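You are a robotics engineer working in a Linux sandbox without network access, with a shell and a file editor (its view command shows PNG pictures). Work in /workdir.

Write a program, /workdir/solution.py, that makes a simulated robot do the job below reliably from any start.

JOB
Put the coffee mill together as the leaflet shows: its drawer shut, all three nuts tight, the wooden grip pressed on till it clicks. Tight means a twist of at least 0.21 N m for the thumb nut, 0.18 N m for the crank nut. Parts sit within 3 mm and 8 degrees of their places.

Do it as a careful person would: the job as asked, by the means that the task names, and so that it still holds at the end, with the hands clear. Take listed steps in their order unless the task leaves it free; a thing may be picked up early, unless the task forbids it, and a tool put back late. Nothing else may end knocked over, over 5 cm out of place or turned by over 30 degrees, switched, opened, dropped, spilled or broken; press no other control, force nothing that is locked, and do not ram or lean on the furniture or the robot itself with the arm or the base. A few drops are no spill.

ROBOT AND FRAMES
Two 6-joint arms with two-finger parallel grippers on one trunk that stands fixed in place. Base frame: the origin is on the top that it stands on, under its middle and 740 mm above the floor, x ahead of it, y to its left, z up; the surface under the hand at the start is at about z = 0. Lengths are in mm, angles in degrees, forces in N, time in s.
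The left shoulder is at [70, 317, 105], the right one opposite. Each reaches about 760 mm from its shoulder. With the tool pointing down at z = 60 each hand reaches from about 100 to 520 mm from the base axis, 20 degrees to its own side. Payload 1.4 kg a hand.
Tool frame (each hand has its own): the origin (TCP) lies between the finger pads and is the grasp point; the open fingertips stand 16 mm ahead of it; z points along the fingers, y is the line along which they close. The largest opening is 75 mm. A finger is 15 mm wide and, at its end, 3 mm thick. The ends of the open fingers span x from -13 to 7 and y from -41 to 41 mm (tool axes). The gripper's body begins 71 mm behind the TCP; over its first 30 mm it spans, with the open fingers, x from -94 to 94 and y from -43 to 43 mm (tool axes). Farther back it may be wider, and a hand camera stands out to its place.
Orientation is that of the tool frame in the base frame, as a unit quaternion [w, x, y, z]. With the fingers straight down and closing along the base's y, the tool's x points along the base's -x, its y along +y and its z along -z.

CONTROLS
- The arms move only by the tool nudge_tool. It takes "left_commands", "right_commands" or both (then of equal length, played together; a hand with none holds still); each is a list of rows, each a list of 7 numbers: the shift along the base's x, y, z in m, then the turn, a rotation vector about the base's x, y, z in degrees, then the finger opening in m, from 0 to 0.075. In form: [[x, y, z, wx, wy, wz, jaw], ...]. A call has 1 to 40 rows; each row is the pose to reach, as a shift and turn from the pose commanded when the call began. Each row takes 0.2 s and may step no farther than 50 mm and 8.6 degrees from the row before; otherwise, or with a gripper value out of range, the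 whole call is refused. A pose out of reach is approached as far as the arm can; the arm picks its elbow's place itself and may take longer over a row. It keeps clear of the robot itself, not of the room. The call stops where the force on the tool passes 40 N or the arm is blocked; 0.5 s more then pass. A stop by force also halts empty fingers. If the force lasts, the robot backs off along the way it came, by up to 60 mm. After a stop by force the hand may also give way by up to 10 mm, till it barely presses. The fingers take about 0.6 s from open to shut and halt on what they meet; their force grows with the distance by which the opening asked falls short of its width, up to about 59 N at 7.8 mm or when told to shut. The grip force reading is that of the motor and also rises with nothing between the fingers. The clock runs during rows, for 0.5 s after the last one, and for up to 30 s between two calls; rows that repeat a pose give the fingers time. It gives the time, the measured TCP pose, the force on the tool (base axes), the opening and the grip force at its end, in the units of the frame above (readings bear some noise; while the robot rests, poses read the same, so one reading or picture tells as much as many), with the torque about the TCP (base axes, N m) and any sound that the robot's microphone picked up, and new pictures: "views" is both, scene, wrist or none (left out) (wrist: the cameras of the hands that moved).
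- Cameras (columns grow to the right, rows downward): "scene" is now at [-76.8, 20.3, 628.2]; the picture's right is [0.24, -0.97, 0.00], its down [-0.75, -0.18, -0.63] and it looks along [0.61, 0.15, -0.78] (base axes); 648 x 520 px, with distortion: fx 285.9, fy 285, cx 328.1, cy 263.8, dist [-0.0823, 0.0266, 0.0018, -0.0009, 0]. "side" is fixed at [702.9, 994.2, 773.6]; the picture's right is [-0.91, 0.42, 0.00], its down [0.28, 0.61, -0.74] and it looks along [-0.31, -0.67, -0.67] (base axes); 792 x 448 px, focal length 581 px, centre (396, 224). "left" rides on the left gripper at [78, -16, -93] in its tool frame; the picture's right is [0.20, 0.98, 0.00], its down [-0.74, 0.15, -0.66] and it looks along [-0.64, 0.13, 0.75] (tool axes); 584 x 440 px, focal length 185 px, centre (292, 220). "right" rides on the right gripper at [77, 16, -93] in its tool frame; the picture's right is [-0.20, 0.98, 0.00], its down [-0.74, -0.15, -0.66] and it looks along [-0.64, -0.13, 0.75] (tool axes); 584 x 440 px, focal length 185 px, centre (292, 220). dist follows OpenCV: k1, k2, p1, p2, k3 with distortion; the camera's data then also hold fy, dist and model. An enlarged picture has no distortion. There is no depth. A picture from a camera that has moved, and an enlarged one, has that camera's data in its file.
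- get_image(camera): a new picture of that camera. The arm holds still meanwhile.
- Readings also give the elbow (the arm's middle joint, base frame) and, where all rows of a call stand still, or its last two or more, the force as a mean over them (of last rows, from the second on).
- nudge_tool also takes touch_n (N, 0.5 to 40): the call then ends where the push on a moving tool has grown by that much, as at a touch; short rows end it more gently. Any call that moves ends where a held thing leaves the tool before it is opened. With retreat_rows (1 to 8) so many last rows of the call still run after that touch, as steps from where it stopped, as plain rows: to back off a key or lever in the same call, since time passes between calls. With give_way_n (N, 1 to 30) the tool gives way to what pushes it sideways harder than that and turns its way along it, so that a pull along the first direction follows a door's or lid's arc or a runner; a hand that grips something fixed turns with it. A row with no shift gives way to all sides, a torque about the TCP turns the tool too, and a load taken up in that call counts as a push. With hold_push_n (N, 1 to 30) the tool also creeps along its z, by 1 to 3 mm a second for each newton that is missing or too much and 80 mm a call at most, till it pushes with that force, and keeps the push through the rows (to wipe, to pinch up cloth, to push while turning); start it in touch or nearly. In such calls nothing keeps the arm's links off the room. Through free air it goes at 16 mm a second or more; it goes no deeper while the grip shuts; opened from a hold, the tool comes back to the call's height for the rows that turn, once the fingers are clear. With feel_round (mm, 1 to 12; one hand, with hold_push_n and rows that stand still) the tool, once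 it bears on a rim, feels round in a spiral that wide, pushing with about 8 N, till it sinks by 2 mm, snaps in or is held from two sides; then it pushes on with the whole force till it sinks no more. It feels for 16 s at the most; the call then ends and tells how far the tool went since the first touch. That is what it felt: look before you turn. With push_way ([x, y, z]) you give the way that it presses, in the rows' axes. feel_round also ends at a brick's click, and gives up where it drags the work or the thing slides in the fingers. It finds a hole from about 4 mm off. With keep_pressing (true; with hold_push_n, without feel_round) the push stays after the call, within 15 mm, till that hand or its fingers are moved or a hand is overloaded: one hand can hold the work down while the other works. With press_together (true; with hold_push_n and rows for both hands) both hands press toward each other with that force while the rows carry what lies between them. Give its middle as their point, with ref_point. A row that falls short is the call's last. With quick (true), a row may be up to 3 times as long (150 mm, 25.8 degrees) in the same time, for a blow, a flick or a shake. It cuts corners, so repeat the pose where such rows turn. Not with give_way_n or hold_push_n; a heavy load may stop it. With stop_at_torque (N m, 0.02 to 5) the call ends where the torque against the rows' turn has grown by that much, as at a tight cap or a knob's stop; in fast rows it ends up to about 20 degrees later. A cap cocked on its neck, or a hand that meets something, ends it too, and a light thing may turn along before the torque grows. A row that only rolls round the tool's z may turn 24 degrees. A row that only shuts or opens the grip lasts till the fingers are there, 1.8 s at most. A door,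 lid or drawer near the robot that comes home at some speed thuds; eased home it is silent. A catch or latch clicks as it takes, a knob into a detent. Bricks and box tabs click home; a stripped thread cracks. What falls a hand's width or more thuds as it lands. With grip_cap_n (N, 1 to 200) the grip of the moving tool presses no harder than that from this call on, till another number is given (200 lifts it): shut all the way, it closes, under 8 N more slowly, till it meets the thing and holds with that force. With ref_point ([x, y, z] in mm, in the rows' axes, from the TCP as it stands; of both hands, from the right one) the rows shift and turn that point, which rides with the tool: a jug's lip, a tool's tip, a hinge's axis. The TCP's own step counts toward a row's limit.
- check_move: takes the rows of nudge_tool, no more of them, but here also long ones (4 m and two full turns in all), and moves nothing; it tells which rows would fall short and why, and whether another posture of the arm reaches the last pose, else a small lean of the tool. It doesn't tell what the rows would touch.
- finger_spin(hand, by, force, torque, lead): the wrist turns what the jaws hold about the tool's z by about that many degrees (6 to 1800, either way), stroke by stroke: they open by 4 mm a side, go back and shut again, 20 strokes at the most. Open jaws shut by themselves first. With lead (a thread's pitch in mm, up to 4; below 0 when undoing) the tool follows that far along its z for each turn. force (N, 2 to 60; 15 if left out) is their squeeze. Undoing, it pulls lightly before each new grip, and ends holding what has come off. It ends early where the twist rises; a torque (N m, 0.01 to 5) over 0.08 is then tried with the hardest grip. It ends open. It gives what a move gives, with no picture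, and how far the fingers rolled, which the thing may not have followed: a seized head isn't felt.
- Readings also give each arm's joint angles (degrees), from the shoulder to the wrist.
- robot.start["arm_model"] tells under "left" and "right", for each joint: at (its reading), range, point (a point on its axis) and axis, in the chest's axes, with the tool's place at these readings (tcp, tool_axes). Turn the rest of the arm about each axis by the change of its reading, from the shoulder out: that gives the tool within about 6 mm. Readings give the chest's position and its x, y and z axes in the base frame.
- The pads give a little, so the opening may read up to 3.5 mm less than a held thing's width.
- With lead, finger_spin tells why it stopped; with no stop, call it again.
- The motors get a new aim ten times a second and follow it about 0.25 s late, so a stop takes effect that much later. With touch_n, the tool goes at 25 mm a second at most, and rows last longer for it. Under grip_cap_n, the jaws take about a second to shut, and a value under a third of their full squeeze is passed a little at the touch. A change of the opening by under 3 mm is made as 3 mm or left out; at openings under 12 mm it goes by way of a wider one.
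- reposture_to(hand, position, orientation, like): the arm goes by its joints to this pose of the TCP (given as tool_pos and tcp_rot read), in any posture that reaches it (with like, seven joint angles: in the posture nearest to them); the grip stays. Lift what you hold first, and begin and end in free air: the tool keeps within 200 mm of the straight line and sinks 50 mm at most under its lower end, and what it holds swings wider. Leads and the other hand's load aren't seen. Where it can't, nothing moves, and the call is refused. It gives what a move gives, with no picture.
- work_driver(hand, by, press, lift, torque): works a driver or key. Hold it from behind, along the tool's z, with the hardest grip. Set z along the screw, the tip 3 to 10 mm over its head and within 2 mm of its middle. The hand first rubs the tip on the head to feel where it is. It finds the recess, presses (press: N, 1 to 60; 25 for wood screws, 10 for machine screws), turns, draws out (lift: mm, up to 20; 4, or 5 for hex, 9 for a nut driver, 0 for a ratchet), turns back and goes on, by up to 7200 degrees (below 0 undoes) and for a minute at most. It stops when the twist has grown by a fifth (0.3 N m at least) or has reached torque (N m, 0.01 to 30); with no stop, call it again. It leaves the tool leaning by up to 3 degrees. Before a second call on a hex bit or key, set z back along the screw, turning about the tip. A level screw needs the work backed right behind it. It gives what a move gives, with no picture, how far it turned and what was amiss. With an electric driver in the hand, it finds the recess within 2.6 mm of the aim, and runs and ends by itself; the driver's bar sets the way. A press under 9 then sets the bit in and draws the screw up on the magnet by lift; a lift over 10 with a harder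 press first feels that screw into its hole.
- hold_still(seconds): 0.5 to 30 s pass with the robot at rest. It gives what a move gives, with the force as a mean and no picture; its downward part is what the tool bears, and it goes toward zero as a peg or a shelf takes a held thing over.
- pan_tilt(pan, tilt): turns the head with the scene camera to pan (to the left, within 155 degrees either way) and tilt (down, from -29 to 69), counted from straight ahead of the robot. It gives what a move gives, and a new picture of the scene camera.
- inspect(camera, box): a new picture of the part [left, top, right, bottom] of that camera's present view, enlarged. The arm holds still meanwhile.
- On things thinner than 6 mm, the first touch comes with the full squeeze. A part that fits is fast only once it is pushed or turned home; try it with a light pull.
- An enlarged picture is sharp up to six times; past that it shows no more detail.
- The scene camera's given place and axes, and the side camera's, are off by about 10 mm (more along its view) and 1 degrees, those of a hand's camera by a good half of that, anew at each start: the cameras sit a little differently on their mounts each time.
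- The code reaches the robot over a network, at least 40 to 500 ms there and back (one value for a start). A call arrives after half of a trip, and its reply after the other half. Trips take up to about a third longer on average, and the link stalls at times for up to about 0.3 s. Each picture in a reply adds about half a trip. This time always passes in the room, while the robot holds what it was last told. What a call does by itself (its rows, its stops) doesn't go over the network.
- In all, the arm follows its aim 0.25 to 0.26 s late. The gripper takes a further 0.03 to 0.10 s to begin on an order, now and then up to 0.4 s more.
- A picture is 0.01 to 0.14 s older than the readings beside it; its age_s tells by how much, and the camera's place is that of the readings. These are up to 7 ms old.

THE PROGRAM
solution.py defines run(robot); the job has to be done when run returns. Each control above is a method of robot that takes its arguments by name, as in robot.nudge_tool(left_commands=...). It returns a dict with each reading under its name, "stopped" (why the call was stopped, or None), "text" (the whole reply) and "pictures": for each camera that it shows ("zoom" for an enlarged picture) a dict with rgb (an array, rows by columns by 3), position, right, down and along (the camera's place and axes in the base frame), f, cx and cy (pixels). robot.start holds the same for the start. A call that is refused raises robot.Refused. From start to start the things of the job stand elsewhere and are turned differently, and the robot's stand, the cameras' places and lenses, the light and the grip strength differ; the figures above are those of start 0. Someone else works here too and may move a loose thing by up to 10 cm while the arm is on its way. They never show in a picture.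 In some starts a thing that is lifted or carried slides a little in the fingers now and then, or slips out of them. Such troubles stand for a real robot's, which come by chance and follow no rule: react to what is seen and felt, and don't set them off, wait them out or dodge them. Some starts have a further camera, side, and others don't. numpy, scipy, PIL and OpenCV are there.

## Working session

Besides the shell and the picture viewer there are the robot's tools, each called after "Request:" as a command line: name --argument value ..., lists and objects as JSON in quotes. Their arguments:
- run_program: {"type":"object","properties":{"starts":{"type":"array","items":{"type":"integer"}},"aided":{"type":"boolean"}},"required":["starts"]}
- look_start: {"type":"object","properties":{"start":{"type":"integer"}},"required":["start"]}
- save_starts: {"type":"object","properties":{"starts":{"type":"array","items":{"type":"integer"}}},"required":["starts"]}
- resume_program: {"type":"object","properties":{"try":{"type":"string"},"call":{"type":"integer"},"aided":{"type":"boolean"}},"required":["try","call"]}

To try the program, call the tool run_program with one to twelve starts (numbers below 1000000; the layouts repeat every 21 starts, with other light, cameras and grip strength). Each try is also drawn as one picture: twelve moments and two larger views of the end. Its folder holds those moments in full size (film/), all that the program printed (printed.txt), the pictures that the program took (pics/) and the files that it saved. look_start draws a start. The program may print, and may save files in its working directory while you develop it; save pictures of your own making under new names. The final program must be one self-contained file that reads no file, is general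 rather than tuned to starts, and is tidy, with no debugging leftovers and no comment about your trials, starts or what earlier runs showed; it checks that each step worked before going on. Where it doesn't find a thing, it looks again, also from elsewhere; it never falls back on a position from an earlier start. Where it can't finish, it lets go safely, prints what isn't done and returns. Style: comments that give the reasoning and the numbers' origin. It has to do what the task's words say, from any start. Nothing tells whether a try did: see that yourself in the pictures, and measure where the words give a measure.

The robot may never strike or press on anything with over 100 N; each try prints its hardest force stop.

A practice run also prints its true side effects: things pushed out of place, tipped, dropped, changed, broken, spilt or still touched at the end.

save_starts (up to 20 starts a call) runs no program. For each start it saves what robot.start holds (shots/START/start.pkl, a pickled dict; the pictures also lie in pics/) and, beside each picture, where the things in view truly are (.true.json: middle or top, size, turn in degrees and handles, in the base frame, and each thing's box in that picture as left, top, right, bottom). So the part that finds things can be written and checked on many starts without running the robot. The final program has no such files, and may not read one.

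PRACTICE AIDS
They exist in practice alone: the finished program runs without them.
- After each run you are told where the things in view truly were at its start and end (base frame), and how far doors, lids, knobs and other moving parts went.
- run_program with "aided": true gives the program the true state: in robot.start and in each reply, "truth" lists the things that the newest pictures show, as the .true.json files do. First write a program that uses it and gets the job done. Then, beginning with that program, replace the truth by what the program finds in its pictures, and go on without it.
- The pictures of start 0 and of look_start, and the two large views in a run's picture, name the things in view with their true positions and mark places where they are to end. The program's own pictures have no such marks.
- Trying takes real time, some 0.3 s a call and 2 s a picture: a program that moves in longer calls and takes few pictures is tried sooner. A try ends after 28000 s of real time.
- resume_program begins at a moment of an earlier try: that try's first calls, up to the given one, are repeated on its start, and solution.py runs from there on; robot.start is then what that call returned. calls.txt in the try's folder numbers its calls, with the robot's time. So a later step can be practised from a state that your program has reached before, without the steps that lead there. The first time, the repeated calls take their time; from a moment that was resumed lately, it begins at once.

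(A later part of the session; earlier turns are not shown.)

Request:
run_program --starts '[293,267,275,277]'

```text
start 293: the program ran to its end; ended at 207 s after 169 calls; force stops 0; side effects: none; picture: runs/059_start293/film.png
truly, at the start (base frame, mm): mill case middle [459.0, -51.0, 55.0], turned 178.0 degrees; grounds drawer middle [609.0, 17.0, 22.0], turned -170.0 degrees; outer burr middle [460.0, 67.0, 11.0], turned -50.0 degrees; steel spindle middle [323.0, -104.0, 81.0], turned -166.0 degrees; thrust washer middle [483.0, 208.0, 4.0], turned 103.0 degrees; cone burr middle [405.0, 214.0, 11.0], turned -52.0 degrees; spindle sleeve middle [426.0, 161.0, 14.0], turned -67.0 degrees; red hopper middle [709.0, -32.0, 29.0], turned -95.0 degrees; hopper cover middle [735.0, -181.0, 8.0], turned 93.0 degrees; notched grind ring middle [48.0, -86.0, 6.0], turned 48.0 degrees; lock ring middle [284.0, -188.0, 4.0], turned 32.0 degrees; crank arm middle [604.0, 206.0, 14.0], turned -90.0 degrees; thumb nut middle [137.0, -24.0, 8.0], turned 173.0 degrees; thumb nut middle [221.0, -142.0, 8.0], turned -109.0 degrees; crank nut middle [310.0, 28.0, 10.0], turned -78.0 degrees; wooden crank grip middle [413.0, -185.0, 13.0], turned 40.0 degrees
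truly, at the end (base frame, mm): mill case middle [459.0, -51.0, 55.0], turned 178.0 degrees; grounds drawer middle [609.0, 17.0, 22.0], turned -170.0 degrees; outer burr middle [324.0, 124.0, 11.0], turned -31.0 degrees; steel spindle middle [323.0, -104.0, 81.0], turned -166.0 degrees; thrust washer middle [483.0, 208.0, 4.0], turned 103.0 degrees; cone burr middle [405.0, 214.0, 11.0], turned -52.0 degrees; spindle sleeve middle [426.0, 161.0, 14.0], turned -67.0 degrees; red hopper middle [709.0, -32.0, 29.0], turned -95.0 degrees; hopper cover middle [735.0, -181.0, 8.0], turned 93.0 degrees; notched grind ring middle [48.0, -86.0, 6.0], turned 48.0 degrees; lock ring middle [284.0, -188.0, 4.0], turned 32.0 degrees; crank arm middle [604.0, 206.0, 14.0], turned -90.0 degrees; thumb nut middle [137.0, -24.0, 8.0], turned 173.0 degrees; thumb nut middle [221.0, -142.0, 8.0], turned -109.0 degrees; crank nut middle [310.0, 28.0, 10.0], turned -78.0 degrees; wooden crank grip middle [413.0, -185.0, 13.0], turned 40.0 degrees
Done: find the parts
Done: make way for the drawer
Trouble: the fingers meet something
Trouble: the fingers meet something
Trouble: the fingers meet something
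Trouble: the fingers meet something
Trouble: the fingers meet something
Trouble: the fingers meet something
Trouble: the fingers meet something
Trouble: the fingers meet something
Trouble: the fingers meet something
Trouble: the fingers meet something
Not done: put the drawer in; shut the drawer; bring the case within reach; put the outer burr on; put the spindle on; put the thrust washer on; put the cone burr on; put the sleeve on; put the hopper on; tighten the first thumb nut; tighten the second thumb nut; put the hopper cover on; put the grind ring on; put the lock ring on; put the crank arm on; tighten the crank nut; press the wooden grip on; see that the drawer is still shut

start 267: the program ran to its end; ended at 754 s after 491 calls; force stops 0; side effects: none; picture: runs/059_start267/film.png
truly, at the start (base frame, mm): mill case middle [375.0, -270.0, 55.0], turned 50.0 degrees; grounds drawer middle [521.0, -329.0, 22.0], turned 146.0 degrees; outer burr middle [737.0, -454.0, 11.0], turned -69.0 degrees; steel spindle middle [205.0, -142.0, 81.0], turned 124.0 degrees; thrust washer middle [151.0, -195.0, 4.0], turned 105.0 degrees; cone burr middle [75.0, -164.0, 11.0], turned -3.0 degrees; spindle sleeve middle [17.0, -140.0, 14.0], turned 143.0 degrees; red hopper middle [476.0, -463.0, 29.0], turned 138.0 degrees; hopper cover middle [638.0, -252.0, 8.0], turned 49.0 degrees; notched grind ring middle [431.0, -133.0, 6.0], turned -109.0 degrees; lock ring middle [371.0, -109.0, 4.0], turned -135.0 degrees; crank arm middle [580.0, -101.0, 14.0], turned -31.0 degrees; thumb nut middle [267.0, 15.0, 8.0], turned -103.0 degrees; thumb nut middle [137.0, -268.0, 8.0], turned 39.0 degrees; crank nut middle [489.0, -46.0, 10.0], turned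 -143.0 degrees; wooden crank grip middle [128.0, -36.0, 13.0], turned -152.0 degrees
truly, at the end (base frame, mm): mill case middle [407.0, -267.0, 55.0], turned 99.0 degrees; grounds drawer middle [422.0, -265.0, 36.0], turned 99.0 degrees; outer burr middle [399.0, -268.0, 92.0], turned -81.0 degrees; steel spindle middle [400.0, -268.0, 136.0], turned 102.0 degrees; thrust washer middle [400.0, -268.0, 89.0], turned 9.0 degrees; cone burr middle [399.0, -268.0, 104.0], turned 24.0 degrees; spindle sleeve middle [400.0, -268.0, 129.0], turned 119.0 degrees; red hopper middle [399.0, -268.0, 118.0], turned -81.0 degrees; hopper cover middle [638.0, -252.0, 8.0], turned 49.0 degrees; notched grind ring middle [431.0, -133.0, 6.0], turned -109.0 degrees; lock ring middle [371.0, -109.0, 4.0], turned -135.0 degrees; crank arm middle [580.0, -101.0, 14.0], turned -31.0 degrees; thumb nut middle [409.0, -328.0, 102.0], turned -133.0 degrees; thumb nut middle [137.0, -268.0, 8.0], turned 39.0 degrees; crank nut middle [489.0, -46.0, 10.0], turned -143.0 degrees; wooden crank grip middle [128.0, -36.0, 13.0], turned -152.0 degrees
Done: find the parts
Done: make way for the drawer
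Done: put the drawer in
Trouble: the drawer isn't home
Done: shut the drawer
Done: bring the case within reach
Done: put the outer burr on
Done: put the spindle on
Done: put the thrust washer on
Done: put the cone burr on
Done: put the sleeve on
Done: put the hopper on
Done: tighten the first thumb nut
Trouble: the arm would meet the robot
Trouble: there is no free path
Trouble: there is no free path
Trouble: there is no free path
Trouble: there is no free path
Trouble: there is no free path
Trouble: there is no free path
Trouble: there is no free path
Trouble: there is no free path
Trouble: there is no free path
Trouble: there is no free path
Not done: tighten the second thumb nut; put the hopper cover on; put the grind ring on; put the lock ring on; put the crank arm on; tighten the crank nut; press the wooden grip on; see that the drawer is still shut

start 275: the program ran to its end; ended at 1661 s after 949 calls; force stops 0; side effects: none; picture: runs/059_start275/film.png
truly, at the start (base frame, mm): mill case middle [402.0, 71.0, 55.0], turned -177.0 degrees; grounds drawer middle [702.0, 110.0, 22.0], turned -66.0 degrees; outer burr middle [382.0, 298.0, 11.0], turned -168.0 degrees; steel spindle middle [206.0, -1.0, 81.0], turned 143.0 degrees; thrust washer middle [254.0, 171.0, 4.0], turned 23.0 degrees; cone burr middle [246.0, 301.0, 11.0], turned -80.0 degrees; spindle sleeve middle [377.0, -93.0, 14.0], turned 180.0 degrees; red hopper middle [589.0, -25.0, 29.0], turned 150.0 degrees; hopper cover middle [733.0, -40.0, 8.0], turned 177.0 degrees; notched grind ring middle [289.0, -137.0, 6.0], turned -75.0 degrees; lock ring middle [242.0, 79.0, 4.0], turned -148.0 degrees; crank arm middle [498.0, 212.0, 14.0], turned -151.0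 degrees; thumb nut middle [97.0, 132.0, 8.0], turned -16.0 degrees; thumb nut middle [393.0, 220.0, 8.0], turned -179.0 degrees; crank nut middle [162.0, 78.0, 10.0], turned 168.0 degrees; wooden crank grip middle [266.0, -80.0, 13.0], turned -167.0 degrees
truly, at the end (base frame, mm): mill case middle [326.0, 78.0, 55.0], turned -137.0 degrees; grounds drawer middle [317.0, 89.0, 36.0], turned -137.0 degrees; outer burr middle [331.0, 72.0, 92.0], turned 165.0 degrees; steel spindle middle [331.0, 71.0, 136.0], turned 129.0 degrees; thrust washer middle [331.0, 71.0, 89.0], turned 30.0 degrees; cone burr middle [331.0, 71.0, 104.0], turned -103.0 degrees; spindle sleeve middle [331.0, 71.0, 129.0], turned 174.0 degrees; red hopper middle [332.0, 72.0, 118.0], turned -137.0 degrees; hopper cover middle [331.0, 71.0, 150.0], turned -159.0 degrees; notched grind ring middle [331.0, 71.0, 164.0], turned -67.0 degrees; lock ring middle [331.0, 71.0, 174.0], turned -152.0 degrees; crank arm middle [305.0, 48.0, 191.0], turned -138.0 degrees; thumb nut middle [287.0, 31.0, 102.0], turned -86.0 degrees; thumb nut middle [375.0, 112.0, 102.0], turned 98.0 degrees; crank nut middle [330.0, 71.0, 202.0], turned -2.0 degrees; wooden crank grip middle [278.0, 24.0, 206.0], turned -78.0 degrees
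Done: find the parts
Done: make way for the drawer
Done: put the drawer in
Done: shut the drawer
Trouble: stopped in row 3 (right hand): the held thing left the tool; the commanded pose is now the measured one
Done: bring the case within reach
Done: put the outer burr on
Done: put the spindle on
Done: put the thrust washer on
Done: put the cone burr on
Done: put the sleeve on
Done: put the hopper on
Done: tighten the first thumb nut
Done: tighten the second thumb nut
Done: put the hopper cover on
Done: put the grind ring on
Done: put the lock ring on
Done: put the crank arm on
Done: tighten the crank nut
Trouble: there is no free path
Trouble: there is no free path
Done: press the wooden grip on
Done: see that the drawer is still shut

start 277: the program ran to its end; ended at 1381 s after 747 calls; force stops 0; side effects: none; picture: runs/059_start277/film.png
truly, at the start (base frame, mm): mill case middle [394.0, -4.0, 55.0], turned 174.0 degrees; grounds drawer middle [543.0, 97.0, 22.0], turned -179.0 degrees; outer burr middle [582.0, 200.0, 11.0], turned -170.0 degrees; steel spindle middle [205.0, -73.0, 81.0], turned -179.0 degrees; thrust washer middle [286.0, -125.0, 4.0], turned 162.0 degrees; cone burr middle [139.0, -15.0, 11.0], turned 51.0 degrees; spindle sleeve middle [370.0, 109.0, 14.0], turned -57.0 degrees; red hopper middle [594.0, -140.0, 29.0], turned 173.0 degrees; hopper cover middle [731.0, -59.0, 8.0], turned 7.0 degrees; notched grind ring middle [263.0, 11.0, 6.0], turned 91.0 degrees; lock ring middle [170.0, -240.0, 4.0], turned -85.0 degrees; crank arm middle [720.0, 83.0, 14.0], turned 141.0 degrees; thumb nut middle [456.0, 176.0, 8.0], turned 157.0 degrees; thumb nut middle [318.0, 203.0, 8.0], turned 25.0 degrees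; crank nut middle [143.0, -103.0, 10.0], turned 87.0 degrees; wooden crank grip middle [279.0, -293.0, 13.0], turned -5.0 degrees
truly, at the end (base frame, mm): mill case middle [404.0, -7.0, 55.0], turned 127.0 degrees; grounds drawer middle [416.0, 1.0, 36.0], turned 127.0 degrees; outer burr middle [397.0, -11.0, 92.0], turned 126.0 degrees; steel spindle middle [397.0, -11.0, 136.0], turned -151.0 degrees; thrust washer middle [397.0, -11.0, 89.0], turned -179.0 degrees; cone burr middle [396.0, -11.0, 104.0], turned 8.0 degrees; spindle sleeve middle [397.0, -11.0, 129.0], turned -88.0 degrees; red hopper middle [397.0, -11.0, 118.0], turned 127.0 degrees; hopper cover middle [396.0, -10.0, 150.0], turned 21.0 degrees; notched grind ring middle [397.0, -10.0, 164.0], turned 107.0 degrees; lock ring middle [396.0, -10.0, 174.0], turned 5.0 degrees; crank arm middle [378.0, 19.0, 191.0], turned 122.0 degrees; thumb nut middle [361.0, 36.0, 102.0], turned 107.0 degrees; thumb nut middle [433.0, -60.0, 102.0], turned 10.0 degrees; crank nut middle [396.0, -10.0, 202.0], turned 164.0 degrees; wooden crank grip middle [359.0, 49.0, 206.0], turned 169.0 degrees
Done: find the parts
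Done: make way for the drawer
Trouble: the sleeve isn't where it was
Done: put the drawer in
Done: shut the drawer
Done: bring the case within reach
Done: put the outer burr on
Done: put the spindle on
Done: put the thrust washer on
Done: put the cone burr on
Done: put the sleeve on
Done: put the hopper on
Done: tighten the first thumb nut
Done: tighten the second thumb nut
Done: put the hopper cover on
Done: put the grind ring on
Done: put the lock ring on
Done: put the crank arm on
Done: tighten the crank nut
Done: press the wooden grip on
Done: see that the drawer is still shut
```

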